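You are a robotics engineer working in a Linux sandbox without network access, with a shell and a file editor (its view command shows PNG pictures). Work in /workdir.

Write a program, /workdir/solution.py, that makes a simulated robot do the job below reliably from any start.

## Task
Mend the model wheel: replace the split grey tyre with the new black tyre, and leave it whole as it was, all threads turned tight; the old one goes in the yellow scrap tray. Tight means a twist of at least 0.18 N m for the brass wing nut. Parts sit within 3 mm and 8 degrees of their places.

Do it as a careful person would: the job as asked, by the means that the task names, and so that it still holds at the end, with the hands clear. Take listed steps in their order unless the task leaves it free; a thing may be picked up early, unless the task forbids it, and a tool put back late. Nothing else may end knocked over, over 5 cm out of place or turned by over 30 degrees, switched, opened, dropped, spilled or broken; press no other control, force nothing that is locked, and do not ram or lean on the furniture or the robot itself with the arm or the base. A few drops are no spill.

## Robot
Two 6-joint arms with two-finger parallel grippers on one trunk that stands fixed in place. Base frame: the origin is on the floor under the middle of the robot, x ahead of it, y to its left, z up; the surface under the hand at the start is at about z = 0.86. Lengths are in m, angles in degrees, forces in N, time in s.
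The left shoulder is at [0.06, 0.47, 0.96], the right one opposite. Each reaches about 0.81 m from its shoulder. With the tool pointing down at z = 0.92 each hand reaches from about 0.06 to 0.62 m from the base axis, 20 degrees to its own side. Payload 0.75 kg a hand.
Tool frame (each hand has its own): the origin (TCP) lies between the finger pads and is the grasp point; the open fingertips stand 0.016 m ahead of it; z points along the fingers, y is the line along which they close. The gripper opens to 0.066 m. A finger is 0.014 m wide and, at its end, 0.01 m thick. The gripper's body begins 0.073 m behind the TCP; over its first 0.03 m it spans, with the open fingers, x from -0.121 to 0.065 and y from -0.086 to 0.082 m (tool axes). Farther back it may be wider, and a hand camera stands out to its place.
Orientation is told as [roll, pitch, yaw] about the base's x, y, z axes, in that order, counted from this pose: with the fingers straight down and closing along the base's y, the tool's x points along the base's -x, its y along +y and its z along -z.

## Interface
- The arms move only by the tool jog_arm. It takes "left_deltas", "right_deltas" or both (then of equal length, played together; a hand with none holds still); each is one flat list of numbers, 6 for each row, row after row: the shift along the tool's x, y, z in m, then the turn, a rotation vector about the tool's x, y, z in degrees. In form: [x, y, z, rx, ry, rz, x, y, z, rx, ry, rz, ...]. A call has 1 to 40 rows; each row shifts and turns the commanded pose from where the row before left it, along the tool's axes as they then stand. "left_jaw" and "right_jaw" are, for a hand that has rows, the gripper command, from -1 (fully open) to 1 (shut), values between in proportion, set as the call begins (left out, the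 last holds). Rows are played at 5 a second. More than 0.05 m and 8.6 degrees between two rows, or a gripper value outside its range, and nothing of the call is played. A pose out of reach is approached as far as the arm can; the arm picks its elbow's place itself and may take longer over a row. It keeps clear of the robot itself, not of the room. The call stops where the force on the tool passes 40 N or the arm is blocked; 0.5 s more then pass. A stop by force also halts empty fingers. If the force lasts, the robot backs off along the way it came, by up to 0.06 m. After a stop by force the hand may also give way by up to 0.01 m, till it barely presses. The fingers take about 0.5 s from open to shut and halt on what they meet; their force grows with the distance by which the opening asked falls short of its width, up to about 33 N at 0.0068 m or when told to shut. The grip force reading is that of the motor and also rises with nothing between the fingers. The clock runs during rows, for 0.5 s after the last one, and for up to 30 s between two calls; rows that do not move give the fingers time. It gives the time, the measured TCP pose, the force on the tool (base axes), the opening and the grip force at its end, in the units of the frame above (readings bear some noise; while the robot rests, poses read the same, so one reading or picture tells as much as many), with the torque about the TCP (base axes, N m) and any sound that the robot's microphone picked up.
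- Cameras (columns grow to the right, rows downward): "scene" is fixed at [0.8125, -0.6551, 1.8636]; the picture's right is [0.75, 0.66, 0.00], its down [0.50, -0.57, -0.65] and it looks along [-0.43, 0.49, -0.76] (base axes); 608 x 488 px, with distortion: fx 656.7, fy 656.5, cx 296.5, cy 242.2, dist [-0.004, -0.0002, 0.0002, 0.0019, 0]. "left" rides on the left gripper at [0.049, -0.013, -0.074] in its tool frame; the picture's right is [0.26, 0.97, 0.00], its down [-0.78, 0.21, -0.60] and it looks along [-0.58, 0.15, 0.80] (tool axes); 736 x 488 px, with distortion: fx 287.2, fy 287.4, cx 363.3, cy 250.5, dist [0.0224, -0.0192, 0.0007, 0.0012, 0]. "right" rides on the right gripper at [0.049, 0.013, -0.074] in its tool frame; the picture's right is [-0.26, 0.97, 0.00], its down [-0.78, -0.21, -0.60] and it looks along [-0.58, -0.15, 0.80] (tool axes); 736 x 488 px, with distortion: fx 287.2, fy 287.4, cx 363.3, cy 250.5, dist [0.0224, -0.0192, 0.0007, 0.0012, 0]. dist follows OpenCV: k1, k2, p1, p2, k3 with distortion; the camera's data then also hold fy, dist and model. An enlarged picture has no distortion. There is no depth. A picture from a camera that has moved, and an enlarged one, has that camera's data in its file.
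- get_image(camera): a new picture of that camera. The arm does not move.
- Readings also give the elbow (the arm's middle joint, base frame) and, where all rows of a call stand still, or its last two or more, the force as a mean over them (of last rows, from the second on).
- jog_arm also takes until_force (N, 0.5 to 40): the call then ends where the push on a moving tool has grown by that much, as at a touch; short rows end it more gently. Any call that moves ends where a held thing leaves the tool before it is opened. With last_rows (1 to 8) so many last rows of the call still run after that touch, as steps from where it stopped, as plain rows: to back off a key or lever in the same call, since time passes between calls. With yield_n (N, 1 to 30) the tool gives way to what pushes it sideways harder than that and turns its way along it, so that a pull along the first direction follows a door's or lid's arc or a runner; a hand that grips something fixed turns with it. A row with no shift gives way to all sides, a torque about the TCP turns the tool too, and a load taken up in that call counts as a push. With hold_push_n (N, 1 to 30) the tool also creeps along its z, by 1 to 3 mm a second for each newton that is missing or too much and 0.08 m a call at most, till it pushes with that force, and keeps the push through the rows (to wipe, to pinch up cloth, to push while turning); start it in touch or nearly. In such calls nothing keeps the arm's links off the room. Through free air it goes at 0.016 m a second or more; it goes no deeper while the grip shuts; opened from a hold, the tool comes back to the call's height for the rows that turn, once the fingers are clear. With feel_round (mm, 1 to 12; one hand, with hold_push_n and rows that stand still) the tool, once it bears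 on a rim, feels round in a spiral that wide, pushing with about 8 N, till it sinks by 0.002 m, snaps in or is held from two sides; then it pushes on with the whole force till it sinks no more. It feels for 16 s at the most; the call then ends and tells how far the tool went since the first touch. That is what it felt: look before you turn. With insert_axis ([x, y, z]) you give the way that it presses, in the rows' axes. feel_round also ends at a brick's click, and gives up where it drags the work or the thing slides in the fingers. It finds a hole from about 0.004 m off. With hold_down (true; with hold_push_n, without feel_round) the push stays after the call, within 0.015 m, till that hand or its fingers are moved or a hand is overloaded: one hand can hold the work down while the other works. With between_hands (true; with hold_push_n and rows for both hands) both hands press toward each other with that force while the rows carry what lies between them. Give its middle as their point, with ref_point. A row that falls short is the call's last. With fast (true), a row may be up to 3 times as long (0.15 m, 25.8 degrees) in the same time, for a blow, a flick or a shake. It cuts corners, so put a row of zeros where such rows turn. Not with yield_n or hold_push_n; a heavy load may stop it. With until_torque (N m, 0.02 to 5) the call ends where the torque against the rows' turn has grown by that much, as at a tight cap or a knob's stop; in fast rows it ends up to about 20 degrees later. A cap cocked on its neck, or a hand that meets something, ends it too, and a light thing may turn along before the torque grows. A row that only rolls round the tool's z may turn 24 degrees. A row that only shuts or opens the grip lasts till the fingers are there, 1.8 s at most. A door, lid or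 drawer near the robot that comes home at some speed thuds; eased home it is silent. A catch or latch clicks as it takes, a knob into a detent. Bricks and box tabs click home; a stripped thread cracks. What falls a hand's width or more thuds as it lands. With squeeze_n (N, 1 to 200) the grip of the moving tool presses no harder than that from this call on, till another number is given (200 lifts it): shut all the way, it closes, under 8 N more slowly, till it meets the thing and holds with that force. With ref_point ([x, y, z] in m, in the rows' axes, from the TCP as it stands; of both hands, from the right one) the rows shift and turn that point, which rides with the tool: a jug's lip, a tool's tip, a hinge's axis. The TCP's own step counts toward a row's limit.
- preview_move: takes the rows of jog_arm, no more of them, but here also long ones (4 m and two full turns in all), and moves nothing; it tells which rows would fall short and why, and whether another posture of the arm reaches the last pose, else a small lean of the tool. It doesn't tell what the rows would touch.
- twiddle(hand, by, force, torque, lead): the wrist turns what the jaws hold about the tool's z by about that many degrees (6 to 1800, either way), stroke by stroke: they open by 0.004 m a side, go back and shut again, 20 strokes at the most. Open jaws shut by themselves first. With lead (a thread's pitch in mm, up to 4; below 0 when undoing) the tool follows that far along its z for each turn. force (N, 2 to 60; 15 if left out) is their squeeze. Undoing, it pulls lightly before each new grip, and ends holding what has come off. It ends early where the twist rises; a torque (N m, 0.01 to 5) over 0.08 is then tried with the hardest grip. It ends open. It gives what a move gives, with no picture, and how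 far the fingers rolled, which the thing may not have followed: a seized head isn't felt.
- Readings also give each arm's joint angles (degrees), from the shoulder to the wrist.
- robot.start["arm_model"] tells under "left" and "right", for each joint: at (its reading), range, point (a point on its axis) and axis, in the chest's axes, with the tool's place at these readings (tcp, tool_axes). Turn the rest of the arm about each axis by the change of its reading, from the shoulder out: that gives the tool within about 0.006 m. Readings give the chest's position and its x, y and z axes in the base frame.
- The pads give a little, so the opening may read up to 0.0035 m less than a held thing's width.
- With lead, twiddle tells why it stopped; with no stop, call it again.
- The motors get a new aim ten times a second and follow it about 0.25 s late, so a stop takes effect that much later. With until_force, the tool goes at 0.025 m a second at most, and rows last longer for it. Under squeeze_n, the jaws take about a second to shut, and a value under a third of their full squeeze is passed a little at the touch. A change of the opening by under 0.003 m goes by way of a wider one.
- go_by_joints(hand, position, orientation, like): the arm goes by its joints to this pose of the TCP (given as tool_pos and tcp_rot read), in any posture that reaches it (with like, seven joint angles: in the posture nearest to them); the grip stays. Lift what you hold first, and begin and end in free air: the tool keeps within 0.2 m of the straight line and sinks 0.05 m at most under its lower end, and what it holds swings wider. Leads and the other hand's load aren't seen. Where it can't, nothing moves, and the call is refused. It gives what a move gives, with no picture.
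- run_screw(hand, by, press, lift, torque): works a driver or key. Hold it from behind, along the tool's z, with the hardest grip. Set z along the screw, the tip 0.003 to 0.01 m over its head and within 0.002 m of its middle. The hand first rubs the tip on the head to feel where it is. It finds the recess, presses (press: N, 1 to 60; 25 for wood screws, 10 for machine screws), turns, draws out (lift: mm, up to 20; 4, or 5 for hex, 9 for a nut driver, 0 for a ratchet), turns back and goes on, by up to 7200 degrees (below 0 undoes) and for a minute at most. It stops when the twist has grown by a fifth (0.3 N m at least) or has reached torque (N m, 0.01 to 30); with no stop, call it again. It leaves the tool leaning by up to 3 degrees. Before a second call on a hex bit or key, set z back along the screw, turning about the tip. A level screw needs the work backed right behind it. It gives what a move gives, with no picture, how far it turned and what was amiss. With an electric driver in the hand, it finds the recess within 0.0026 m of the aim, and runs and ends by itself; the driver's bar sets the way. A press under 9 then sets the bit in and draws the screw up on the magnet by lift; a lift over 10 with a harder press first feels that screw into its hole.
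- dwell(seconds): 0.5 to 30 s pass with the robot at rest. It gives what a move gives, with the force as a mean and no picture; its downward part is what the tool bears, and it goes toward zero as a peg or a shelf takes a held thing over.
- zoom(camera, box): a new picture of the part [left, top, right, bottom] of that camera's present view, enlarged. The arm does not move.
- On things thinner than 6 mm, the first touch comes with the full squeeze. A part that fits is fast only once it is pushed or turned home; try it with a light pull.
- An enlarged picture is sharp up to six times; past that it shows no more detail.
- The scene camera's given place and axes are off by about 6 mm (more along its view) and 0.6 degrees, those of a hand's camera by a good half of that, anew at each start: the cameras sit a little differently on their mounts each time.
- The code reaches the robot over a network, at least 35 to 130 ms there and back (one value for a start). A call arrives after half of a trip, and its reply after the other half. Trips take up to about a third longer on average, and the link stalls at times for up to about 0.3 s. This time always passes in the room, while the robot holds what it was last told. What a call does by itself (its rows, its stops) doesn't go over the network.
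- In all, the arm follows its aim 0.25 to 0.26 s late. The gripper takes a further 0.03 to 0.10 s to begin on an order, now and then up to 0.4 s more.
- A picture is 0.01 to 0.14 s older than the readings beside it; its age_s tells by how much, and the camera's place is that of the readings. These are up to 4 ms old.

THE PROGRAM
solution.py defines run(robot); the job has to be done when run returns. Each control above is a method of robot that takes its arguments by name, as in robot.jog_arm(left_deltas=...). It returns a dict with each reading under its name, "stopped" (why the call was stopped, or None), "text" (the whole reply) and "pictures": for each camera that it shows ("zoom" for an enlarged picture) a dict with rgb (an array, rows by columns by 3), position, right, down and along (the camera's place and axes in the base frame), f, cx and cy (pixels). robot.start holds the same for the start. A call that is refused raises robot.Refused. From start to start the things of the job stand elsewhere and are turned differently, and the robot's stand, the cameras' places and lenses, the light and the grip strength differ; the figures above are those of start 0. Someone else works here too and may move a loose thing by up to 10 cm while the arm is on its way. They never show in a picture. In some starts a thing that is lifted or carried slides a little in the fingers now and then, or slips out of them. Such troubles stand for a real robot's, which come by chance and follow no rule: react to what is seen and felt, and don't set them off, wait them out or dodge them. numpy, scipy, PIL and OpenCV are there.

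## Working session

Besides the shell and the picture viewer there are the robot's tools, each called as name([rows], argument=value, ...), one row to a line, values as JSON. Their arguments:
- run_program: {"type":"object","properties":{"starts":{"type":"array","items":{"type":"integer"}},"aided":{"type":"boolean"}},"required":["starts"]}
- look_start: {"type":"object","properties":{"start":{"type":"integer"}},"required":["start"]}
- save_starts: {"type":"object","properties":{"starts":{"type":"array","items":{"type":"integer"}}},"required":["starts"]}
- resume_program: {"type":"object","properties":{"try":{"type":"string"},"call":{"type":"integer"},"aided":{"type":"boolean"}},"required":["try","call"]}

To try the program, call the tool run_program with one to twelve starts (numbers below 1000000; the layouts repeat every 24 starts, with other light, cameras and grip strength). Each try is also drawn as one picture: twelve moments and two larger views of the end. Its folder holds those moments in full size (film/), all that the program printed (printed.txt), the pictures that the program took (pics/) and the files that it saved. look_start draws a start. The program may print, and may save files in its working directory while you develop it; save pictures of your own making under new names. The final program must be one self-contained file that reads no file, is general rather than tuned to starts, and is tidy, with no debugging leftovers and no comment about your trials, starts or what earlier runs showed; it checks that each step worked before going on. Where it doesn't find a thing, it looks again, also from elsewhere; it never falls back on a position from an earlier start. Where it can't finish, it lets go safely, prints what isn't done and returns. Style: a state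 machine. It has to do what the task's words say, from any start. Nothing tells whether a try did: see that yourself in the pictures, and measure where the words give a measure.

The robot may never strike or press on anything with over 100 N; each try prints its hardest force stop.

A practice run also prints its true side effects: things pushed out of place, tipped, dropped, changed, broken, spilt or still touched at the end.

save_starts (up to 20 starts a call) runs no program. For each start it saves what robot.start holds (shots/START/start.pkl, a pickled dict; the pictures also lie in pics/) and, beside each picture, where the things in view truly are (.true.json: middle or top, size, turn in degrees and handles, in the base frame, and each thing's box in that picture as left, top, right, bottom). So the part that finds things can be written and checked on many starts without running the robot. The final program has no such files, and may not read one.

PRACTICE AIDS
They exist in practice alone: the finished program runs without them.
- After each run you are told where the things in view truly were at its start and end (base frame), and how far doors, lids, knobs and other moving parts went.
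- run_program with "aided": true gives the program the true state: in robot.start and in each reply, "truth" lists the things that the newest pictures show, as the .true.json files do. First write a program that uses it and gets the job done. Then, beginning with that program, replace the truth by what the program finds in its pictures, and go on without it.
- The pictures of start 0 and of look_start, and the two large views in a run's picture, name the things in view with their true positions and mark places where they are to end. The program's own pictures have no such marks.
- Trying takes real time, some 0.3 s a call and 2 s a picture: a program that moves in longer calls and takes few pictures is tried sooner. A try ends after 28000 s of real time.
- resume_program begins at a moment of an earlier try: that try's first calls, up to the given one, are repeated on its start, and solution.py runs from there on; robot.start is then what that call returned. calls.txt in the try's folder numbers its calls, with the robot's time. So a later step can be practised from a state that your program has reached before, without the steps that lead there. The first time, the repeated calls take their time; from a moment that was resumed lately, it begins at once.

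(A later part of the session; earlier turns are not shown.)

View /workdir/runs/045_start81/film.png

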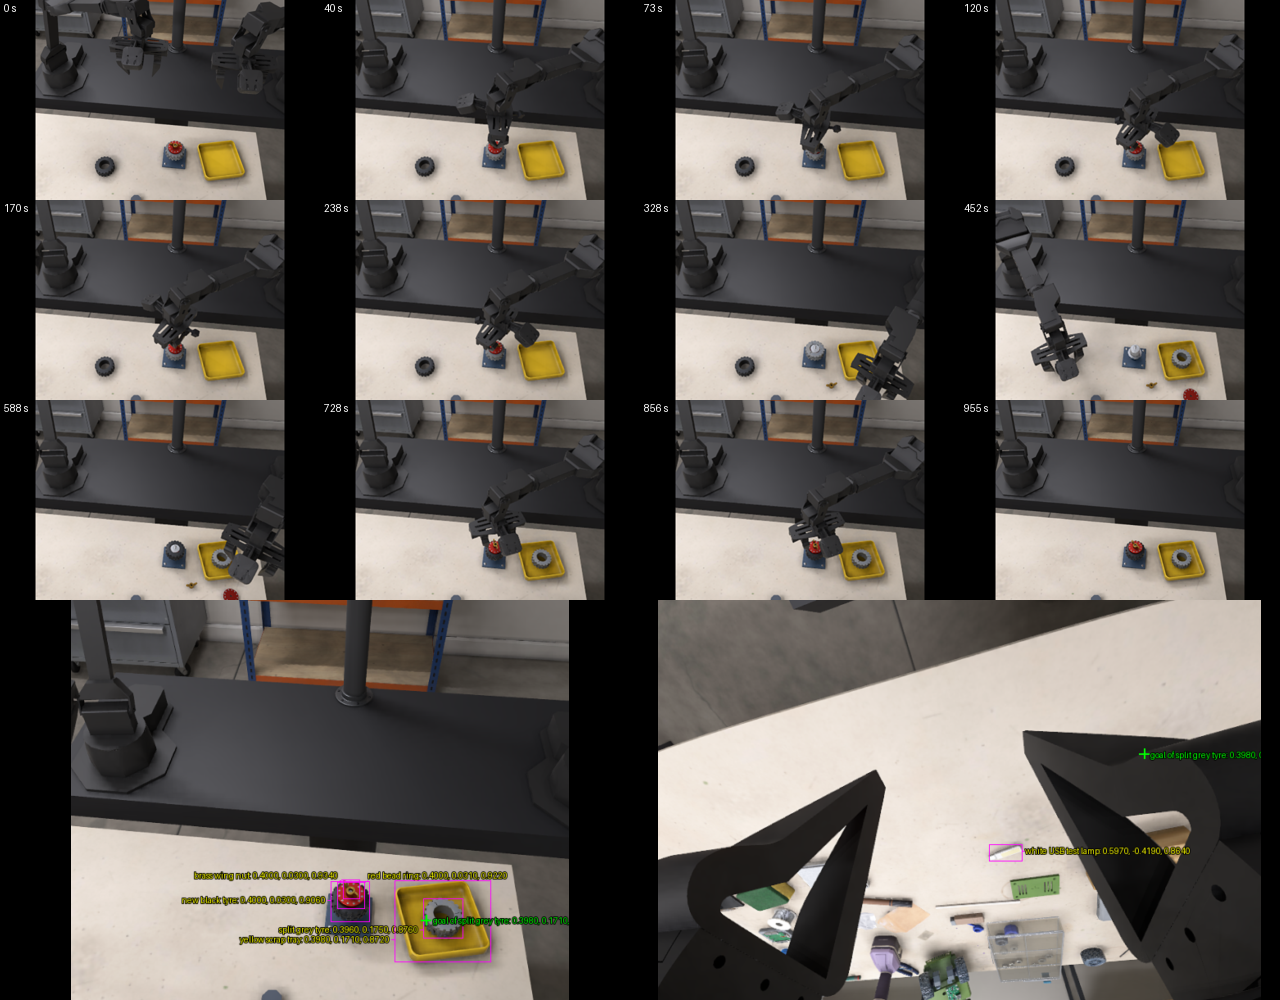

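```bash
cd /workdir; sed -n 420,860p solution.py
```

```text
    """A part made of tubes round its z axis and of convex slabs, with the edges that show on it; given in mm."""

    def __init__(self, colour, tubes, circles, slabs=(), faces=(), symmetry=0):
        self.colour, self.symmetry = colour, symmetry
        self.tubes = np.array(tubes) / 1000
        self.slabs = [ConvexHull(np.vstack(slab) / 1000).equations for slab in slabs]
        curves = [self.circle(*circle) for circle in circles]
        for slab in slabs:
            curves += [self.line(side[k - 1], side[k]) for side in slab for k in range(len(side))]
            curves += [self.line(*pair) for pair in zip(*slab)]
        self.points, self.tangents = (np.vstack(column) for column in zip(*curves))
        self.skin = np.vstack([self.circle(*face)[0] for face in faces])
        self.middle = UP * self.points[:, 2].max() / 2
        self.radius = np.linalg.norm(self.points - self.middle, axis=1).max()

    @staticmethod
    def circle(radius, z, x=0, y=0):
        ways = np.array([along(angle) for angle in np.linspace(0, 360, int(12 + 2 * radius), endpoint=False)])
        return (ways * radius + [x, y, z]) / 1000, np.cross(UP, ways)

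    @staticmethod
    def line(start, end):
        way = np.subtract(end, start)
        count = int(np.ceil(np.sqrt(np.linalg.norm(way))) + 1)
        return (start + np.outer((np.arange(count) + 0.5) / count, way)) / 1000, np.tile(way / np.linalg.norm(way), (count, 1))

    def hides(self, points, eye):
        ways = (eye - points) / np.linalg.norm(eye - points, axis=1)[:, None]
        probes = points[:, None] + ways[:, None] * (0.0006 * np.arange(1, 28) ** 1.4)[:, None]
        r, z, margin = np.hypot(probes[..., 0], probes[..., 1]), probes[..., 2], 0.0002
        inside = np.zeros(r.shape, bool)
        for bore, outer, low, high in self.tubes:
            inside |= (r > bore + margin) & (r < outer - margin) & (z > low + margin) & (z < high - margin)
        for planes in self.slabs:
            inside |= (probes @ planes[:, :3].T + planes[:, 3]).max(axis=-1) < -margin
        return inside.any(axis=1)

    def outline(self, view, pose):
        """The edge points in sight, their pixels, and the directions across the edges there."""
        pixels = view.project(pose.carry(self.points))
        ways = view.project(pose.carry(self.points + 1e-4 * self.tangents)) - pixels
        normals = ways[:, ::-1] * [1, -1] / (np.linalg.norm(ways, axis=1)[:, None] + 1e-9)
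        seen = view.shows(pixels) & ~self.hides(self.points, pose.inverse().carry(view.place))
        return self.points[seen], pixels[seen], normals[seen]

    def skin_pixels(self, view, pose):
        pixels = view.project(pose.carry(self.skin))
        return pixels[view.shows(pixels) & ~self.hides(self.skin, pose.inverse().carry(view.place))]


def wing(side):
    profile = [(6.5, 2.6), (14.2, 6.3), (17, 12.2), (16.2, 16.8), (10.5, 16.8), (6.5, 10)]
    return [[(side * x, y, z) for x, z in profile] for y in (-1.5, 1.5)]


NUT = Shape('brass', [(3.5, 7, 0, 10)], [(6.9, 0.2), (6.9, 10), (3.7, 0.2), (3.7, 10)], [wing(1), wing(-1)],
            [(5.3, 0), (5.3, 10), (7, 7), (1, 17, 13.5), (1, 17, -13.5)], symmetry=180)
RING = Shape('red', [(3.7, 21, 0, 8)], [(20.9, 0.2), (20.9, 7.7), (3.8, 0.2), (3.8, 7.8)], faces=[(13, 0), (13, 8), (21, 4)])
TYRE = Shape('rubber', [(15.4, 27, 1, 23), (16.3, 26, 0, 24)],
             [(15.4, 23), (15.4, 1), (16.3, 23.8), (16.3, 0.2), (28.9, 22.6), (28.9, 1.4)], faces=[(22, 24), (22, 0)])
RIM = Shape('silver', [(-1, 21, 0, 4), (-1, 15, 4, 26.5), (-1, 13.5, 26, 28), (-1, 3, 27, 42)],
            [(21, 0), (21, 4), (15, 4), (15, 26.5), (13.5, 28), (3, 28), (2.25, 43)], faces=[(18, 4), (9, 28)])
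WHEEL = Shape('red', [(-1, 29, 34, 58), (-1, 21, 57, 66), (3.5, 7, 65, 76)],
              [(20.9, 58.2), (20.9, 65.7), (6.9, 76), (3.7, 76)] + [(3.5, 7, x, y) for x in (-27, 27) for y in (-27, 27)],
              faces=[(13, 66)], symmetry=90)


def sample(image, pixels):
    pixels = pixels.astype(np.float32)
    return cv2.remap(image, pixels[..., 0], pixels[..., 1], cv2.INTER_LINEAR, borderMode=cv2.BORDER_REPLICATE)


def edges_near(view, shape, pose, reach):
    """For each edge point in sight: the clearest edge of the picture within reach across it."""
    points, pixels, normals = shape.outline(view, pose)
    if not len(points):
        return points, pixels, normals, np.zeros(0)
    width = max(2.0, reach * view.scale(pose.place))
    offsets = np.arange(-int(width) - 2, int(width) + 3)
    dx, dy = (sample(slope, pixels[:, None] + offsets[:, None] * normals[:, None]) for slope in view.slopes)
    nx, ny = normals.T[..., None, None]
    step = np.linalg.norm(dx * nx + dy * ny, axis=2)
    clear = np.maximum(step - 1.5 * np.linalg.norm(dy * nx - dx * ny, axis=2), 0)[:, 1:-1]
    peak = (step[:, 1:-1] >= step[:, :-2]) & (step[:, 1:-1] > step[:, 2:])
    worth = peak * clear / (clear + 0.025) * np.exp(-(offsets[1:-1] / width) ** 2)
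    rows, best = np.arange(len(points)), worth.argmax(axis=1)
    before, top, after = (step[rows, best + k] for k in range(3))
    found = offsets[best + 1] + np.clip((after - before) / (2 * (2 * top - before - after) + 1e-9), -0.5, 0.5)
    return points, pixels + found[:, None] * normals, normals, worth[rows, best]


def tinted(view, shape, pose, colour):
    """From 0.2 to 1: how much of the part's faces shows this colour."""
    skin = shape.skin_pixels(view, pose).astype(int)
    return min(1.0, 0.2 + view.masks[colour][skin[:, 1], skin[:, 0]].sum() / max(len(skin), 5))


def likeness(views, shape, pose):
    """From 0 to 1: how well the pictures bear out a part at this pose, by edges of all directions and by colour."""
    marks = []
    for view in views:
        _, _, normals, worth = edges_near(view, shape, pose, 0.0004)
        spread = np.linalg.eigvalsh(normals.T @ (normals * worth[:, None]))[0] / (worth.sum() + 1e-9)
        framed = view.shows(view.project(pose.carry(shape.points))).mean()
        marks.append(worth.sum() / max(len(worth), 30) * np.clip(spread / 0.15, 0, 1) * min(1.0, framed / 0.8)
                     * tinted(view, shape, pose, shape.colour))
    return float(np.mean(marks))


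def slide(view, shape, pose, reach):
    """The best shift of the part's outline over the picture: its mark and its pixels."""
    _, pixels, normals = shape.outline(view, pose)
    skin = shape.skin_pixels(view, pose)
    if len(pixels) < 20 or not len(skin):
        return 0.0, np.zeros(2)
    span = int(min(reach * view.scale(pose.place) / 2, 120)) + 1
    painted = cv2.resize(view.masks[shape.colour].astype(np.float32), None, fx=0.5, fy=0.5, interpolation=cv2.INTER_AREA)
    maps = [np.pad(m, span) for m in view.edge_maps + [painted]]

    def mean_over(spots, layers):
        return sum(maps[k][v:v + 2 * span + 1, u:u + 2 * span + 1] for (u, v), k in zip((spots / 2).astype(int), layers)) / len(spots)

    directions = np.round(np.arctan2(normals[:, 1], normals[:, 0]) * 8 / np.pi).astype(int) % 8
    marks = mean_over(pixels, directions) * np.minimum(1.0, 0.2 + mean_over(skin, [8] * len(skin)))
    v, u = np.unravel_index(marks.argmax(), marks.shape)
    return float(marks[v, u]), 2.0 * np.array([u - span, v - span])


def solve(misses, start, rounds=4):
    """Gauss-Newton with a unit prior; misses gives pixel misses and their weights, and far ones count less."""
    x = start.copy()
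    for _ in range(rounds):
        miss, weight = misses(x)
        jacobian = np.array([misses(x + 1e-3 * step)[0] - miss for step in np.eye(len(x))]).T / 1e-3
        weight = weight / (1 + (miss / max(1.0, 2 * np.sqrt(np.average(np.minimum(miss ** 2, 100), weights=weight + 1e-9)) / 2)) ** 2)
        x -= np.linalg.solve(jacobian.T @ (jacobian * weight[:, None]) + np.eye(len(x)), jacobian.T @ (miss * weight) + x)
    return x


def refine(views, shape, pose, slack, frame=np.eye(3), reaches=(0.002, 0.0012, 0.0007, 0.0005)):
    """Fit the pose to the edges; slack is the doubt along (mm) and about (degrees) the frame's axes."""
    doubt, middle = np.r_[np.array(slack[:3]) / 1000, np.radians(slack[3:])], pose.carry(shape.middle)

    def moved(x):
        axes = turn(frame @ (x * doubt)[3:]) @ pose.axes
        return Pose(middle + frame @ (x * doubt)[:3] - axes @ shape.middle, axes)

    def misses(x):
        now = moved(x)
        miss = [((view.project(now.carry(hit[0])) - hit[1]) * hit[2]).sum(axis=1) for view, hit in zip(views, hits)]
        return np.concatenate(miss), 0.5 * np.concatenate([hit[3] for hit in hits])

    x = np.zeros(6)
    for reach in reaches:
        hits = [edges_near(view, shape, moved(x), reach) for view in views]
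        if sum(len(hit[0]) for hit in hits):
            x = solve(misses, x, 2)
    return moved(x)


def match(views, shape, guesses, reach, slack, frame=np.eye(3), keep=3):
    """The pose that fits best, found from these guesses within reach of them, and its likeness."""
    view, ranked = views[0], []
    for guess in guesses:
        mark, shift = slide(view, shape, guess, reach)
        middle = guess.carry(shape.middle)
        ranked.append((mark, Pose(guess.place + view.on_level(view.project(middle) + shift, middle[2]) - middle, guess.axes)))
    starts = [pose for _, pose in sorted(ranked, key=lambda entry: -entry[0])[:keep]]
    best = max((refine(views, shape, pose, slack, frame) for pose in starts), key=lambda pose: likeness(views, shape, pose))
    best = refine(views, shape, best, slack, frame, (0.001, 0.0007, 0.0005))
    return best, likeness(views, shape, best)


def right_side_out(view, pose):
    """The ring's pose, turned over if its twelve bolt heads show that it lies the other way up."""
    eye = pose.inverse().carry(view.place) - RING.middle
    angles = np.arange(96) * 3.75
    circle = 0.0175 * np.array([along(angle) for angle in angles]) + RING.middle + 0.0045 * np.sign(eye[2]) * UP
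    red = sample(view.masks['red'].astype(np.float32), view.project(pose.carry(circle))[None])[0]
    heads = abs(red @ np.exp(12j * np.radians(angles))) / len(red)
    wrong = heads < 0.07 and red.mean() > 0.8 if eye[2] > 0 else heads > 0.13
    return pose * Pose(2 * RING.middle, np.diag([1.0, -1.0, -1.0])) if wrong and abs(eye[2]) > 0.3 * np.linalg.norm(eye) else pose


def tip_corners(view):
    return view.tool.carry([[0.0083, side * view.reading.gap / 2, 0.016] for side in (-1, 1)])


def find_tips(views):
    """The pixels of the fingertips' corners, from pictures of one box with different backgrounds."""
    view = views[0]
    light = np.max([v.colour.max(axis=2) for v in views], axis=0)
    dark = cv2.morphologyEx((light < 0.62).astype(np.uint8), cv2.MORPH_OPEN, np.ones((2, 2), np.uint8))
    labels = cv2.connectedComponents(dark, connectivity=4)[1]
    found = []
    for side, corner in zip((-1, 1), tip_corners(view)):
        shifts = np.array([[0, 0, 0], [1, 0, 0], [0, -side, 0], [-2, 2 * side, -14]]) / 1000
        pixel, ahead, inward, body = view.project(corner + shifts @ view.tool.axes.T)
        way = sum((end - pixel) / np.linalg.norm(end - pixel) for end in (ahead, inward))
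        u, v = np.clip(body, 0, view.size - 1).astype(int)
        spots = np.argwhere((labels == labels[v, u]) & (dark > 0))[:, ::-1]
        spots = spots[np.linalg.norm(spots - pixel, axis=1) < 0.016 * view.scale(corner)]
        if not len(spots):
            return None
        found.append(spots[np.argsort(spots @ way)[-3:]].mean(axis=0))
    return np.array(found)


def adjust(arm, views, hits, pose, tips=None):
    """Find the arm's errors from the edges, in several pictures, of a part at this pose."""
    doubt = np.r_[np.radians([1.0, 1.0, 1.0, 3, 3, 2.5]), 0.012, 0.012, 0.003, [0.004] * 3, np.radians([0.4] * 3)]

    def misses(x):
        miss, weight = [], []
        for view, (points, pixels, normals, worth) in zip(views, hits):
            view.correct(x * doubt)
            miss.append(((view.project(pose.carry(points)) - pixels) * normals).sum(axis=1))
            weight.append(0.5 * worth)
        if tips is not None:
            miss.append((views[0].project(tip_corners(views[0])) - tips).ravel() / 5)
            weight.append(np.full(4, 100.0))
        return np.concatenate(miss), np.concatenate(weight)

    arm.error = solve(misses, arm.error / doubt, 5) * doubt
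    for view in views:
        view.correct()


class Chart:
    """The table round a place, seen from straight above."""
    CELL = 0.002

    def __init__(self, centre, reach):
        self.corner = np.asarray(centre[:2]) - reach
        steps = np.arange(int(2 * reach / self.CELL)) * self.CELL
        self.places = self.corner + np.stack(np.meshgrid(steps, steps, indexing='ij'), axis=-1)
        self.room = self.inland = None

    def away_from(self, place):
        return np.linalg.norm(self.places - place[:2], axis=-1)

    def painted(self, view, colour, z):
        pixels = view.project(np.dstack([self.places, np.full(self.places.shape[:2], z)]))
        return sample(view.masks[colour].astype(np.float32), pixels) * view.shows(pixels)

    def disc(self, radius):
        count = int(radius / self.CELL)
        inside = np.hypot(*np.mgrid[-count:count + 1, -count:count + 1]) <= radius / self.CELL
        return inside.astype(np.float32)

    def patches(self, view, colour, z, radius, count=4):
        """The likeliest places of a patch of this colour and size, with their marks; larger areas of it do not count."""
        discs = [self.disc(size) for size in (radius, 1.35 * radius, 1.35 * radius + 0.012)]
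        painted = cv2.morphologyEx(self.painted(view, colour, z), cv2.MORPH_TOPHAT, discs[2].astype(np.uint8))
        inner, near, outer = (cv2.filter2D(painted, -1, disc, borderType=cv2.BORDER_CONSTANT) for disc in discs)
        marks = inner / discs[0].sum() - 1.5 * (outer - near) / (discs[2].sum() - discs[1].sum())
        found = []
        for _ in range(count):
            cell = np.unravel_index(marks.argmax(), marks.shape)
            found.append((at(self.places[cell], z), float(marks[cell])))
            marks[self.away_from(self.places[cell]) < 1.35 * radius + 0.01] = -1
        return found

    def square(self, views, colour, z, side):
        """The pose of a square patch of this colour on the table, and how much of it shows."""
        signs = np.clip(sum(self.painted(view, colour, z) - self.painted(view, 'table', z) for view in views), -1, 1)
        count = int(0.72 * side / self.CELL)
        grid, found = np.mgrid[-count:count + 1, -count:count + 1].transpose(1, 2, 0) * self.CELL, []
        for yaw in range(0, 90, 5):
            inside = (np.abs(grid @ spin(yaw)[:2, :2]).max(axis=-1) < side / 2).astype(np.float32)
            marks = cv2.filter2D(signs, -1, inside / inside.sum(), borderType=cv2.BORDER_CONSTANT)
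            found.append((Pose(at(self.places[marks > marks.max() - 0.02].mean(axis=0), TABLE), spin(yaw)), marks.max()))
        return max(found, key=lambda entry: entry[1])

    def find_edge(self, view, place):
        """Note how far inside the table's edge each cell lies.

        The top is the pale area that no sharp edge parts from this place; a side of its hull is an edge if the view goes on beyond it.
        """
        smooth = (self.painted(view, 'smooth table', TABLE) > 0.5).astype(np.uint8)
        smooth = cv2.morphologyEx(smooth, cv2.MORPH_OPEN, np.ones((3, 3), np.uint8))
        labels = cv2.connectedComponents(smooth, connectivity=4)[1]
        near = labels[(self.away_from(place) < 0.12) & (smooth > 0)]
        if not len(near):
            raise Mishap('the table is not to be seen')
        top = ConvexHull(self.places[labels == np.bincount(near).argmax()])
        self.inland = np.ones(labels.shape)
        for (start, end), side in zip(top.points[top.simplices], top.equations):
            if apart(start, end) > 0.03 and view.shows(view.project(at((start + end) / 2 + 0.02 * side[:2], TABLE))):
                self.inland = np.minimum(self.inland, -self.places @ side[:2] - side[2])

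    def find_room(self, views, ignore):
        """Note how much bare table lies round each cell; ignore is the middle and radius of a part."""
        bare = np.max([self.painted(view, 'table', TABLE) for view in views], axis=0) > 0.5
        if ignore:
            bare |= self.away_from(ignore[0]) < ignore[1]
        closed = cv2.morphologyEx(bare.astype(np.uint8), cv2.MORPH_CLOSE, np.ones((3, 3), np.uint8))
        self.room = cv2.distanceTransform(np.pad(closed, 1), cv2.DIST_L2, 5)[1:-1, 1:-1] * self.CELL

    def room_at(self, places):
        cells = np.clip((np.asarray(places)[..., :2] - self.corner) / self.CELL, 0, len(self.room) - 1).astype(int)
        return self.room[cells[..., 0], cells[..., 1]]


Grasp = namedtuple('Grasp', 'place axes opening width on_table', defaults=[False])
LEANS = range(-28, 41, 4)
FINGER_GRID = np.array(list(product((-1, 0, 1), (-1, 1), (0, 1), np.arange(8) * 0.01))).T
GRIPPER_SLABS = ((-0.03, 0.03), 0.086, [-0.07]), ((0.04, 0.065), 0.03, [-0.063]), ((-0.121, -0.045), 0.04, [-0.073, -0.09, -0.11])
GRIPPER_BODY = np.array([point for xs, half, zs in GRIPPER_SLABS
                         for point in product(np.linspace(*xs, 5), np.linspace(-half, half, int(half / 0.006) + 1), zs)])


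def fingers(place, axes, gap):
    """Points on the fingers, which grow wider and thicker from their tips up."""
    x, y, outer, back = FINGER_GRID
    return place + np.c_[x * (0.007 + 0.38 * back), y * (gap / 2 + outer * (0.010 + 0.3 * back)), 0.016 - back] @ axes.T


def over_floor(place, axes, floor):
    """This place of the tool, raised as far as it takes to keep the fingertips over a level."""
    return place + UP * max(0.0, floor - fingers(place, axes, 0.0)[:, 2].min())


def clears_table(place, axes):
    """Whether the gripper's body stays off the table at this pose."""
    corners = np.array(list(product((-0.121, 0.065), (-0.086, 0.086), [-0.073])))
    return place[2] + (corners @ axes[2]).min() > TABLE + 0.006


def solid(points):
    """The planes that bound these points and all that is under them."""
    return ConvexHull(np.vstack([points, points * [1, 1, 0] + 0.8 * UP])).equations


class Part:
    """A loose thing. The fingers open to `opening` for it and close on `width`, at `handle` over its foot.

    Its foot meets the axle at the height `entry` and is home at `seat`; `lies` are the other ways in which it can rest.
    `tint` is the colour that tells it from a part of the same shape.
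    """

    def __init__(self, name, shape, width, opening, handle, entry, seat, lies, tint=None):
        self.name, self.shape, self.width, self.opening, self.tint = name, shape, width, opening, tint
        self.handle, self.entry, self.seat = handle, entry, seat
        self.lies = [turn([np.radians(tilt), 0, 0]) @ spin(roll) for tilt, roll in lies]
        self.height = 2 * shape.middle[2]
        self.radius = np.hypot(*shape.points[:, :2].T).max()
        self.pose, self.last_place, self.doubt = None, None, 0.0

    def lowest(self, pose):
        return pose.carry(self.shape.points)[:, 2].min()

    def rests(self, place, levels, awkward=False):
        """The poses in which it may lie at a place."""
        ways = [spin(yaw) for yaw in range(0, self.shape.symmetry or 1, 10)]
        ways += [spin(yaw) @ lie for lie in self.lies * awkward for yaw in range(0, 360, 15)]
        return [Pose(at(place - axes @ self.shape.middle, level - self.lowest(Pose(np.zeros(3), axes))), axes)
                for axes in ways for level in levels]

    def near(self, pose):
        """The poses to try round one in which it should be."""
        yaws = range(-30, 31, 10) if self.shape.symmetry else [0]
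        return [Pose(pose.place + rise * UP, spin(yaw) @ pose.axes) for yaw in yaws for rise in (0, -0.003, 0.003)]

    def square_grasps(self):
        """The ways to close the fingers on its handle, each with the angle at which it would then sit askew."""
        pose = self.pose
        if self.shape is NUT and 45 < pose.tilt < 150:
            yield from self.wing_tip_grasps()
            return
        if self.shape is NUT:
            yaws = pose.yaw + np.array([0, 180])
        else:
            yaws = bearing(pose.axes[:, 2]) + np.array([0, 180]) if 8 < pose.tilt < 172 else range(0, 360, 15)
        handle = pose.carry(UP * (self.handle if pose.tilt < 90 else self.height - self.handle))
        for yaw, lean in product(yaws, LEANS):
            axes = pointing_down(yaw, lean)
            place = over_floor(handle - 0.010 * axes[:, 2], axes, max(TABLE, self.lowest(pose)) + 0.0015)
            yield Grasp(place, axes, self.opening, self.width), angle_between(pose.axes[:, 2], -axes[:, 2]) + 0.2 * abs(lean)

    def wing_tip_grasps(self):
        """A wing nut on its side is taken by its wing tips, with the finger at the lower wing sliding on the table."""
        pose = self.pose
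        wings = pose.axes[:, 0]
        for yaw in pose.yaw + np.array([-90, 90]):
            axes = turn(0.2 * wings[2] * np.cross(wings, UP)) @ pointing_down(yaw)
            place = over_floor(at(pose.carry(0.0135 * UP), TABLE), axes, max(TABLE, self.lowest(pose)))
            yield Grasp(place, axes, 0.046, 0.033, True), 30 * (axes[:, 0] @ pose.axes[:, 2] > 0)

    def loose_grasps(self):
        """Any ways to close the fingers on it; they only serve to move it into the open."""
        middle, points = self.pose.carry(self.shape.middle), self.pose.carry(self.shape.points)
        low, high = max(TABLE, points[:, 2].min()), points[:, 2].max()
        for yaw, lean, floor in product(range(0, 360, 15), LEANS, [low] + [PLATE] * bool(low < PLATE < high - 0.004)):
            axes = pointing_down(yaw, lean)
            span = 2 * np.abs((points - middle) @ axes[:, 1]).max()
            if span < 0.061:
                place = over_floor(middle - 0.010 * axes[:, 2], axes, floor + 0.0015)
                yield Grasp(place, axes, min(0.066, span + 0.012), None), 0.3 * abs(lean) + 2000 * (floor - low)


class Job:
    """What is known of the work, and the states of the job. Each state returns the next one, the last returns None."""
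    TRAVEL = 0.985
    CLEAR = 0.948
    TIGHT = 0.33
    BLOCKED = 1000

    def __init__(self, robot):
        self.link = Link(robot)
        self.arms = [Arm(self.link, side, robot.start) for side in ('left', 'right')]
        first = robot.start['pictures']['scene']['rgb']
        self.scene_size, self.scene_white = np.array(first.shape[1::-1]), white_of(first)
        propped = [(tilt, 0) for tilt in (12, 24, 40, 56, 72, 90)]
        fallen = [(22, 0), (22, 90), (65, 0), (90, 19), (90, -19), (108, 0), (128, 0), (180, 0)]
        self.nut = Part('wing nut', NUT, 0.014, 0.045, 0.009, STUD, 0.926, fallen)
        self.ring = Part('bead ring', RING, 0.042, 0.051, 0.0075, STUD, 0.918, propped)
        self.old_tyre = Part('grey tyre', TYRE, 0.058, 0.066, 0.012, 0.918, 0.894, propped, 'grey')
        self.new_tyre = Part('black tyre', TYRE, 0.058, 0.066, 0.012, 0.918, 0.894, propped, 'black')
        self.rim = Part('rim', RIM, 0.030, 0.050, 0.021, 0.897, 0.890, propped + [(105, 0)])
        self.parts = self.nut, self.ring, self.old_tyre, self.new_tyre, self.rim
        self.main = self.busy = self.axle = self.stand = self.tray = self.chart = self.overview = None
        self.part = self.held = self.width = None
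        self.calibrated, self.binned, self.refitted, self.tight = [], False, False, False

    # Seeing

    def scene(self, point=None, radius=None):
        """A picture from the fixed camera: all of its view, or the ball round a point."""
        size = self.scene_size
        half, middle = size / 2, size / 2
        if point is not None:
            half = half * np.clip(2 * radius * self.overview.scale(point) / size[1], 1 / 6, 1)
            middle = np.clip(self.overview.project(point), half, size - half)
        box = [int(round(v)) for v in np.r_[middle - half, middle + half]]
        view = View(self.link.call('zoom', camera='scene', box=box)['pictures']['zoom'], self.scene_white)
        if point is None:
            self.overview = view
        return view

    def look_at(self, arm, point, radius):
```

```bash
cd /workdir; sed -n 860,1200p solution.py
```

```text
    def look_at(self, arm, point, radius):
        """A picture of the ball round a point, from this hand or, with none, from the fixed camera."""
        return arm.look(arm.box_round(ball(point, radius))) if arm else self.scene(point, radius)

    def close_up(self, arm, part, pose, margin):
        return self.look_at(arm, pose.carry(part.shape.middle), part.shape.radius + margin)

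    def outlooks(self):
        """Wide pictures of the table, each with the hand that took it: from the fixed camera, then from either hand high up."""
        self.withdraw()
        yield None, self.scene()
        for arm in self.arms:
            self.travel(arm, np.array([0.44, 0.14 * arm.outward, 1.08]), pointing_down(0))
            yield arm, arm.look()

    def sight_wheel(self):
        """The pose of the wheel's stand, found by the red ring on top."""
        for eye, view in self.outlooks():
            for place, _ in Chart([0.45, 0.0], 0.4).patches(view, 'red', 0.924, 0.021, 3):
                guesses = [Pose(at(place, TABLE), spin(yaw)) for yaw in range(0, 90, 5)]
                wheel, mark = match([self.look_at(eye, place - 0.03 * UP, 0.065)], WHEEL, guesses, 0.012, [3, 3, 3, 1, 1, 5])
                if mark > 0.25:
                    return Pose(at(wheel.carry(0.06 * UP), TABLE), spin(wheel.yaw))
        raise Mishap('the wheel is not to be found')

    def spot(self, arm, part, reach=0.012):
        """Look closely at a part that should be lying about where it was last known to be."""
        self.part = part
        view = self.close_up(arm, part, part.pose, reach)
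        pose, mark = match([view], part.shape, part.near(part.pose), reach, [3, 3, 3, 3, 3, 8])
        if mark < 0.35:
            other = self.search(view, part, part.pose.carry(part.shape.middle), [max(TABLE, part.lowest(part.pose))])
            pose, mark = other if other[1] > 0.4 else (pose, mark)
        part.pose = pose
        part.doubt = part.doubt + 0.07 if mark < 0.3 else 0.0
        if part.doubt:
            raise Mishap(f'the {part.name} is not as it should be')
        if part is self.ring:
            part.pose = right_side_out(view, part.pose)

    def in_tray(self, place, reach=0.06):
        return self.tray is not None and np.abs(self.tray.inverse().carry(place)[:2]).max() < reach

    def leads(self, part, afar):
        """Where a lost part may be: the camera that shows it, the place and the levels. Goes on to other viewpoints."""
        floors = [TABLE, TABLE + 0.006]

        def patches(eye):
            if eye is None:
                self.withdraw()
            view = eye.look() if eye else self.scene()
            marked = self.chart.patches(view, part.shape.colour, TABLE + part.height / 2, part.radius / 2 + part.width / 4, 8)
            places = [place for place, mark in marked if mark > 0.12]
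            return sorted(places, key=lambda place: part is self.nut and self.in_tray(place, 0.075))[:4]

        def from_above(place):
            arm = min(self.calibrated or self.arms, key=lambda arm: apart(place, arm.shoulder))
            place_of_hand = at(place - 0.02 * along(arm.azimuth(place)), 1.02)
            if arm.swing_for(place_of_hand, FINGERS_DOWN) < 30:
                self.travel(arm, place_of_hand)
                yield arm, place, floors

        def from_over_the_axle(roll):
            yaw = self.main.azimuth(self.axle) + roll
            self.travel(self.main, at(self.axle - 0.02 * along(yaw), 1.0), pointing_down(yaw))
            yield self.main, self.axle, np.arange(min(part.seat, 0.918), part.entry + 0.003, 0.004)
            yield from ((self.main, place, floors) for place in patches(self.main))

        if afar:
            if self.binned:
                yield None, self.tray.place, [TABLE + 0.004]
            yield from ((None, place, floors) for place in patches(None))
        elif part.last_place is not None and apart(part.last_place, self.axle) > 0.04:
            yield from from_above(part.last_place)
        yield from from_over_the_axle(0)
        places = patches(None)
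        yield from ((None, place, floors) for place in places)
        for place in places:
            yield from from_above(place)
        for roll in (120, -120):
            yield from from_over_the_axle(roll)
        for corner in product((-0.025, 0.025), (-0.025, 0.025), [0]) if self.tray else []:
            yield from from_above(self.tray.carry(corner))

    def trust(self, view, part, pose):
        """What a match is worth: the tyres differ only in tint, and the yellow tray's edges mimic the brass nut."""
        if part.tint:
            others = [tyre.pose for tyre in (self.old_tyre, self.new_tyre) if tyre is not part and tyre.pose]
            if any(np.linalg.norm(pose.place - other.place) < 0.015 for other in others):
                return 0.0
            return tinted(view, part.shape, pose, part.tint) if pose.tilt < 20 else 1.0
        return 0.7 if part is self.nut and self.in_tray(pose.place, 0.075) else 1.0

    def search(self, view, part, place, levels):
        """The likeliest pose of a part that lies in any way near a place, and its mark."""
        pose, mark = match([view], part.shape, part.rests(place, levels, True), 0.025, [3, 3, 3, 4, 4, 8], keep=8)
        return pose, mark * self.trust(view, part, pose)

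    def locate(self, part, afar=False):
        """The pose of a part. If that isn't known, it is looked for: first where it last was, or first from afar."""
        self.part, found, best = part, part.pose, 0.3
        for eye, place, levels in self.leads(part, afar) if found is None else []:
            pose, mark = self.search(self.close_up(eye, part, Pose(at(place, np.mean(levels))), 0.03), part, place, levels)
            if mark > best:
                sink = 0.0 if eye else part.lowest(pose) - TABLE - 0.004 * self.in_tray(pose.place)
                found, best = Pose(pose.place - sink * UP, pose.axes), mark
            if best > 0.38 + part.doubt:
                break
        if found is None:
            raise Mishap(f'the {part.name} is not to be found')
        part.pose = found
        return found

    def see_tray(self, views):
        tray, mark = self.chart.square(views, 'yellow', TABLE + 0.018, 0.12)
        self.tray = tray if mark > 0.25 else None
        return self.tray is not None

    def find_tray(self):
        if not any(self.see_tray([view]) for _, view in self.outlooks()):
            raise Mishap('the scrap tray is not to be found')

    def on_axle(self, part):
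        pose = self.locate(part)
        return apart(pose.place, self.axle) < 0.04 and part.lowest(pose) > 0.88

    def seated(self, part):
        pose = self.locate(part)
        return apart(pose.place, self.axle) < 0.004 and abs(pose.place[2] - part.seat) < 0.003 and pose.tilt < 5

    def check_grip(self, arm):
        if not -0.006 < arm.now().gap - self.width < 0.002:
            raise Mishap(f'the {self.part.name} is not well in the hand')

    def in_hand(self, arm):
        """See how the part sits in the fingers; the angle between its axis and theirs."""
        self.check_grip(arm)
        view = self.close_up(arm, self.part, Pose(*arm.pose()) * self.held, 0.008)
        yaws = range(-30, 31, 15) if self.part.shape.symmetry else [0]
        guesses = [view.tool * Pose([0, 0, dz], turn([0, np.radians(pitch), 0]) @ spin(yaw)) * self.held
                   for dz, pitch, yaw in product((0, -0.003, 0.003, 0.006), (0, -8, 8, -16, 16), yaws)]
        pose, mark = match([view], self.part.shape, guesses, 0.008, [3, 1, 3, 3, 6, 10], view.tool.axes)
        if mark < 0.25:
            raise Mishap(f'the {self.part.name} is not seen in the hand')
        self.held = view.tool.inverse() * pose
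        return angle_between(self.held.axes[:, 2], -UP)

    def survey(self, part):
        """Chart the bare table anew, and tell the solids that are known to stand round about; this part is left out."""
        ignore = None if self.held else (part.pose.carry(part.shape.middle), part.radius + 0.008)
        self.chart.find_room([self.scene(), self.busy.look()], ignore)
        square = np.array(list(product((-1, 1), (-1, 1), [0])))
        things = [self.stand.carry(square * half + (top - TABLE) * UP) for half, top in ((0.036, PLATE), (0.009, 0.897))]
        things += [other.pose.carry(other.shape.points[::3]) for other in self.parts if other.pose and other is not part]
        if self.tray:
            wall = square * [0.002, 0.06, 0] + [0.059, 0, 0.024]
            things += [self.tray.carry(wall @ spin(side).T) for side in range(0, 360, 90)]
        support = TABLE if self.held else part.lowest(part.pose) + 0.004
        return [solid(points) for points in things if points[:, 2].max() > support]

    # Moving

    @staticmethod
    def rise(arm, height):
        for _ in range(4):
            place, axes = arm.pose()
            if place[2] > height - 0.006:
                break
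            arm.move(*arm.reachable(at(place, height + 0.004), axes), step=0.02)

    def park(self, arm):
        self.rise(arm, 1.04)
        arm.move(np.array([0.30, 0.42 * arm.outward, 1.10]), pointing_down(0))

    def withdraw(self):
        if self.busy:
            self.park(self.busy)

    def travel(self, arm, place, axes=None):
        """Go to a pose by way of a height that clears the wheel, with the other arm out of the way."""
        if self.busy is not arm:
            self.withdraw()
        self.busy = arm
        axes = pointing_down(arm.azimuth(place)) if axes is None else axes
        here, here_axes = arm.pose()
        if apart(here, place) > 0.02 or angle_between(axes[:, 1], here_axes[:, 1]) > 20:
            self.rise(arm, self.TRAVEL)
            arm.move(*arm.reachable(at(place, max(place[2], self.TRAVEL + 0.004)), axes), step=0.025)
        arm.move(*arm.reachable(place, axes), step=0.02)

    def clear_over(self, top, height, by_wheel):
        """The place this high over a thing's top; it clears the tray, and next to the wheel it is no lower than the given level."""
        return at(top, max(top[2] + height, 0.92 * self.in_tray(top, 0.1), by_wheel * (apart(top, self.axle) < 0.1)))

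    def calibrate(self, arm, shape, pose, coarse=None):
        """Learn how far the hand and its camera are from where they are read, by rolling the hand over a part."""
        coarse, coarse_pose = coarse or (shape, pose)
        top = pose.carry(2 * shape.middle)
        hover, views, hits, box = self.clear_over(top, 0.045, 0.975), [], [], None
        arm.error = np.zeros(15)
        self.travel(arm, hover + 0.035 * UP)
        for roll in (0, 90, -90, -165):
            for _ in range(2):
                arm.move(*arm.reachable(hover, pointing_down(arm.azimuth(hover) + roll)))
            if box is None:
                tips = Pose(*arm.pose()).carry([[0.01, side * 0.04, 0.016] for side in (-1, 1)])
                box = arm.box_round(np.vstack([ball(top - 0.02 * UP, 0.055), tips]))
            view = arm.look(box)
            guesses = [Pose(coarse_pose.place + rise * UP, coarse_pose.axes) for rise in np.arange(-3, 4) * 0.004]
            seen, mark = match([view], coarse, guesses, 0.035, [4, 4, 8, 5, 5, 0.1])
            if mark > 0.25:
                views.append(view)
                hits.append(edges_near(view, coarse, seen, 0.0005))
                adjust(arm, views, hits, coarse_pose)
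        tips = find_tips(views) if len(views) > 2 else None
        if tips is not None:
            adjust(arm, views, hits, coarse_pose, tips)
            for reach in (0.002, 0.001, 0.0005):
                adjust(arm, views, [edges_near(view, shape, pose, reach) for view in views], pose, tips)
        if tips is None or likeness(views, shape, pose) < 0.3:
            arm.error = np.zeros(15)
            raise Mishap('the hand cannot be set true')
        self.calibrated.append(arm)

    # Handling

    def awkwardness(self, arm, place, axes, gaps, solids):
        """What speaks against this pose of the hand, in degrees of lean: crowded fingers and a strained wrist."""
        points = np.vstack([fingers(place, axes, gap) for gap in gaps] + [place + GRIPPER_BODY @ axes.T])
        points = points[points[:, 2] < 0.955]
        clear = min([(points @ planes[:, :3].T + planes[:, 3]).max(axis=1).min() for planes in solids], default=1.0)
        room = (self.chart.room_at(points) + 10 * np.maximum(points[:, 2] - 0.885, 0)).min()
        roll, bend = abs(wrap(yaw_of(axes) - arm.azimuth(place))), arm.bend(place, axes)
        return (self.BLOCKED * np.sum(clear < np.array([0.001, -0.004])) + 3000 * max(0, 0.008 - clear) + 2000 * max(0, 0.012 - room)
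                + roll / 20 + 100 * (roll > 160) + 3 * max(0, 25 - bend, bend - 110))

    def best_grasp(self, part, solids, costs, like=None):
        """The arm and the grasp that take this part best; costs holds the arms to choose from, with what speaks against each."""
        for grasps, limit in ((part.square_grasps, self.BLOCKED), (part.loose_grasps, 2 * self.BLOCKED)):
            options = [(cost + costs[arm] + (0 if like is None else 20 * np.linalg.norm(rotvec_of(grasp.axes @ like.T)))
                        + self.awkwardness(arm, grasp.place, grasp.axes, (grasp.opening, grasp.width or part.width), solids), arm, grasp)
                       for grasp, cost in grasps() for arm in costs
                       if clears_table(grasp.place, grasp.axes) and arm.slack(*arm.above(grasp.place, grasp.axes, 0.03)) > -0.003]
            cost, arm, grasp = min(options, key=lambda option: option[0], default=(limit, None, None))
            if cost < limit:
                return arm, grasp
        raise Mishap(f'no hand can get at the {part.name}')

    def set_true(self, arm, near):
        """Calibrate the second arm on a round part that lies flat, as near to this place as may be."""
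        flat = [part for part in (self.ring, self.old_tyre, self.new_tyre)
                if part.pose and part.pose.tilt < 8 and (part is self.ring or not self.on_axle(part))]
        if not flat:
            raise Mishap('there is nothing to set the hand true by')
        self.part = min(flat, key=lambda part: apart(part.pose.place, near) + apart(part.pose.place, arm.shoulder))
        self.calibrate(arm, self.part.shape, self.part.pose)

    def go_over(self, arm, part, grasp, facing=False):
        """Hover over a grasp, clear of the part, or so that the fingers face it; tells how high."""
        height = self.clear_over(at(grasp.place, part.pose.carry(part.shape.points)[:, 2].max()), 0.030, 0.955)[2] - grasp.place[2]
        back = 0.6 * facing * height * at(grasp.axes[:, 2], 0.0)
        self.travel(arm, *arm.above(grasp.place - back, grasp.axes, height))
        return height

    def take(self, part, takers):
        """Go over a part, look at it, close the fingers on it and lift it clear; the arm, and whether its grasp is square."""
        arms = [self.main] if self.on_axle(part) else self.arms
        solids = self.survey(part)
        arm, grasp = self.best_grasp(part, solids, {arm: 0 if arm in takers else 30 if arm in self.calibrated else 55 for arm in arms})
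        if arm not in self.calibrated:
            self.set_true(arm, grasp.place)
        arm.open_to(0.066, 1)
        for _ in range(3):
            self.go_over(arm, part, grasp, facing=True)
            self.spot(arm, part, 0.02)
            before, grasp = grasp, self.best_grasp(part, solids, {arm: 0}, grasp.axes)[1]
            if angle_between(before.axes[:, 2], grasp.axes[:, 2]) < 10:
                break
        height = self.go_over(arm, part, grasp)
        arm.open_to(grasp.opening, 1)
        arm.approach(grasp.place, grasp.axes, height)
        if arm.creep(grasp.place + 0.003 * UP * grasp.on_table, slack=0.002) > 0.004:
            raise Mishap(f'the fingers do not get down to the {part.name}')
        arm.centre(grasp.place, 0.0008)
        if grasp.on_table:
            arm.creep(grasp.place - 0.008 * UP, slack=0.0015, step=0.002, ease=0)
        if grasp.width is None:
            part.pose = Pose(at(part.pose.carry(part.shape.middle), part.lowest(part.pose)))
        self.shut(arm, part, grasp.width)
        self.lift(arm)
        return arm, grasp.width is not None

    def shut(self, arm, part, width):
        arm.open_to(0, 5)
        self.part, self.width = part, width or arm.now().gap
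        self.check_grip(arm)
        self.held, arm.least_gap = Pose(*arm.pose()).inverse() * part.pose, arm.now().gap - 0.004

    def carried(self, arm):
        return Pose(*arm.pose()) * self.held

    def lift(self, arm):
        """Raise the held part: straight up the axle, or first out from under the wheel."""
        pose, (place, axes) = self.carried(arm), arm.pose()
        middle = pose.carry(self.part.shape.middle)
        overhung = self.part.radius + 0.034 - apart(middle, self.axle)
        if apart(pose.place, self.axle) < 0.015:
            arm.creep(at(pose.place, max(STUD + 0.003, pose.place[2] + 0.002)), self.held.place, ease=0)
        elif overhung > 0 and self.part.lowest(pose) < 0.88:
            arm.move(*arm.reachable(place + (overhung + 0.003) * along(bearing(middle - self.axle)) + 0.012 * UP, axes), step=0.008)
        self.rise(arm, arm.pose()[0][2] + 0.02)
        self.check_grip(arm)

    def standing(self, place, yaw, lean=90):
        """The tool's pose that stands the held part at a place, as upright as this much lean allows."""
        axes = pointing_down(yaw)
        righted = rotvec_of(righting(axes @ self.held.axes[:, 2]))
        axes = turn(righted * min(1.0, np.radians(lean) / (np.linalg.norm(righted) + 1e-9))) @ axes
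        return place - axes @ self.held.place, axes

    def best_setting(self, arm, place, yaws, solids):
        """The yaw and the pose in reach at which the held part, or else a fingertip, best meets the level of this place."""
        gaps, options = (self.width, max(self.part.opening, self.width + 0.008)), []
        for yaw, lean in product(yaws, np.arange(min(52, angle_between(self.held.axes[:, 2], -UP)), -4, -4).clip(0)):
            tool_place, axes = arm.reachable(*self.standing(place, yaw, lean))
            pose = Pose(tool_place, axes) * self.held
            low = min(self.part.lowest(pose), fingers(tool_place, axes, self.width)[:, 2].min())
            tool_place = tool_place + place - at(pose.carry(self.part.shape.middle), low)
            crowding = self.awkwardness(arm, tool_place, axes, gaps, solids) if solids else abs(yaw - arm.azimuth(place))
            options.append((crowding + pose.tilt + self.BLOCKED * (not clears_table(tool_place, axes)), yaw, tool_place, axes))
        return min(options, key=lambda option: option[0])[1:]

    def let_go(self, arm):
        part = self.part
        part.pose, self.held = self.carried(arm), None
        arm.open_to(max(part.opening, self.width + 0.008), 4)
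        self.rise(arm, arm.pose()[0][2] + part.height + 0.016)

    def roll_upright(self, arm, tool_place):
        """Press the held part on the table and draw the hand along, so that it rolls toward upright in the slackened fingers."""
        arm.creep(tool_place - 0.008 * UP, slack=0.004, step=0.002, ease=0)
```

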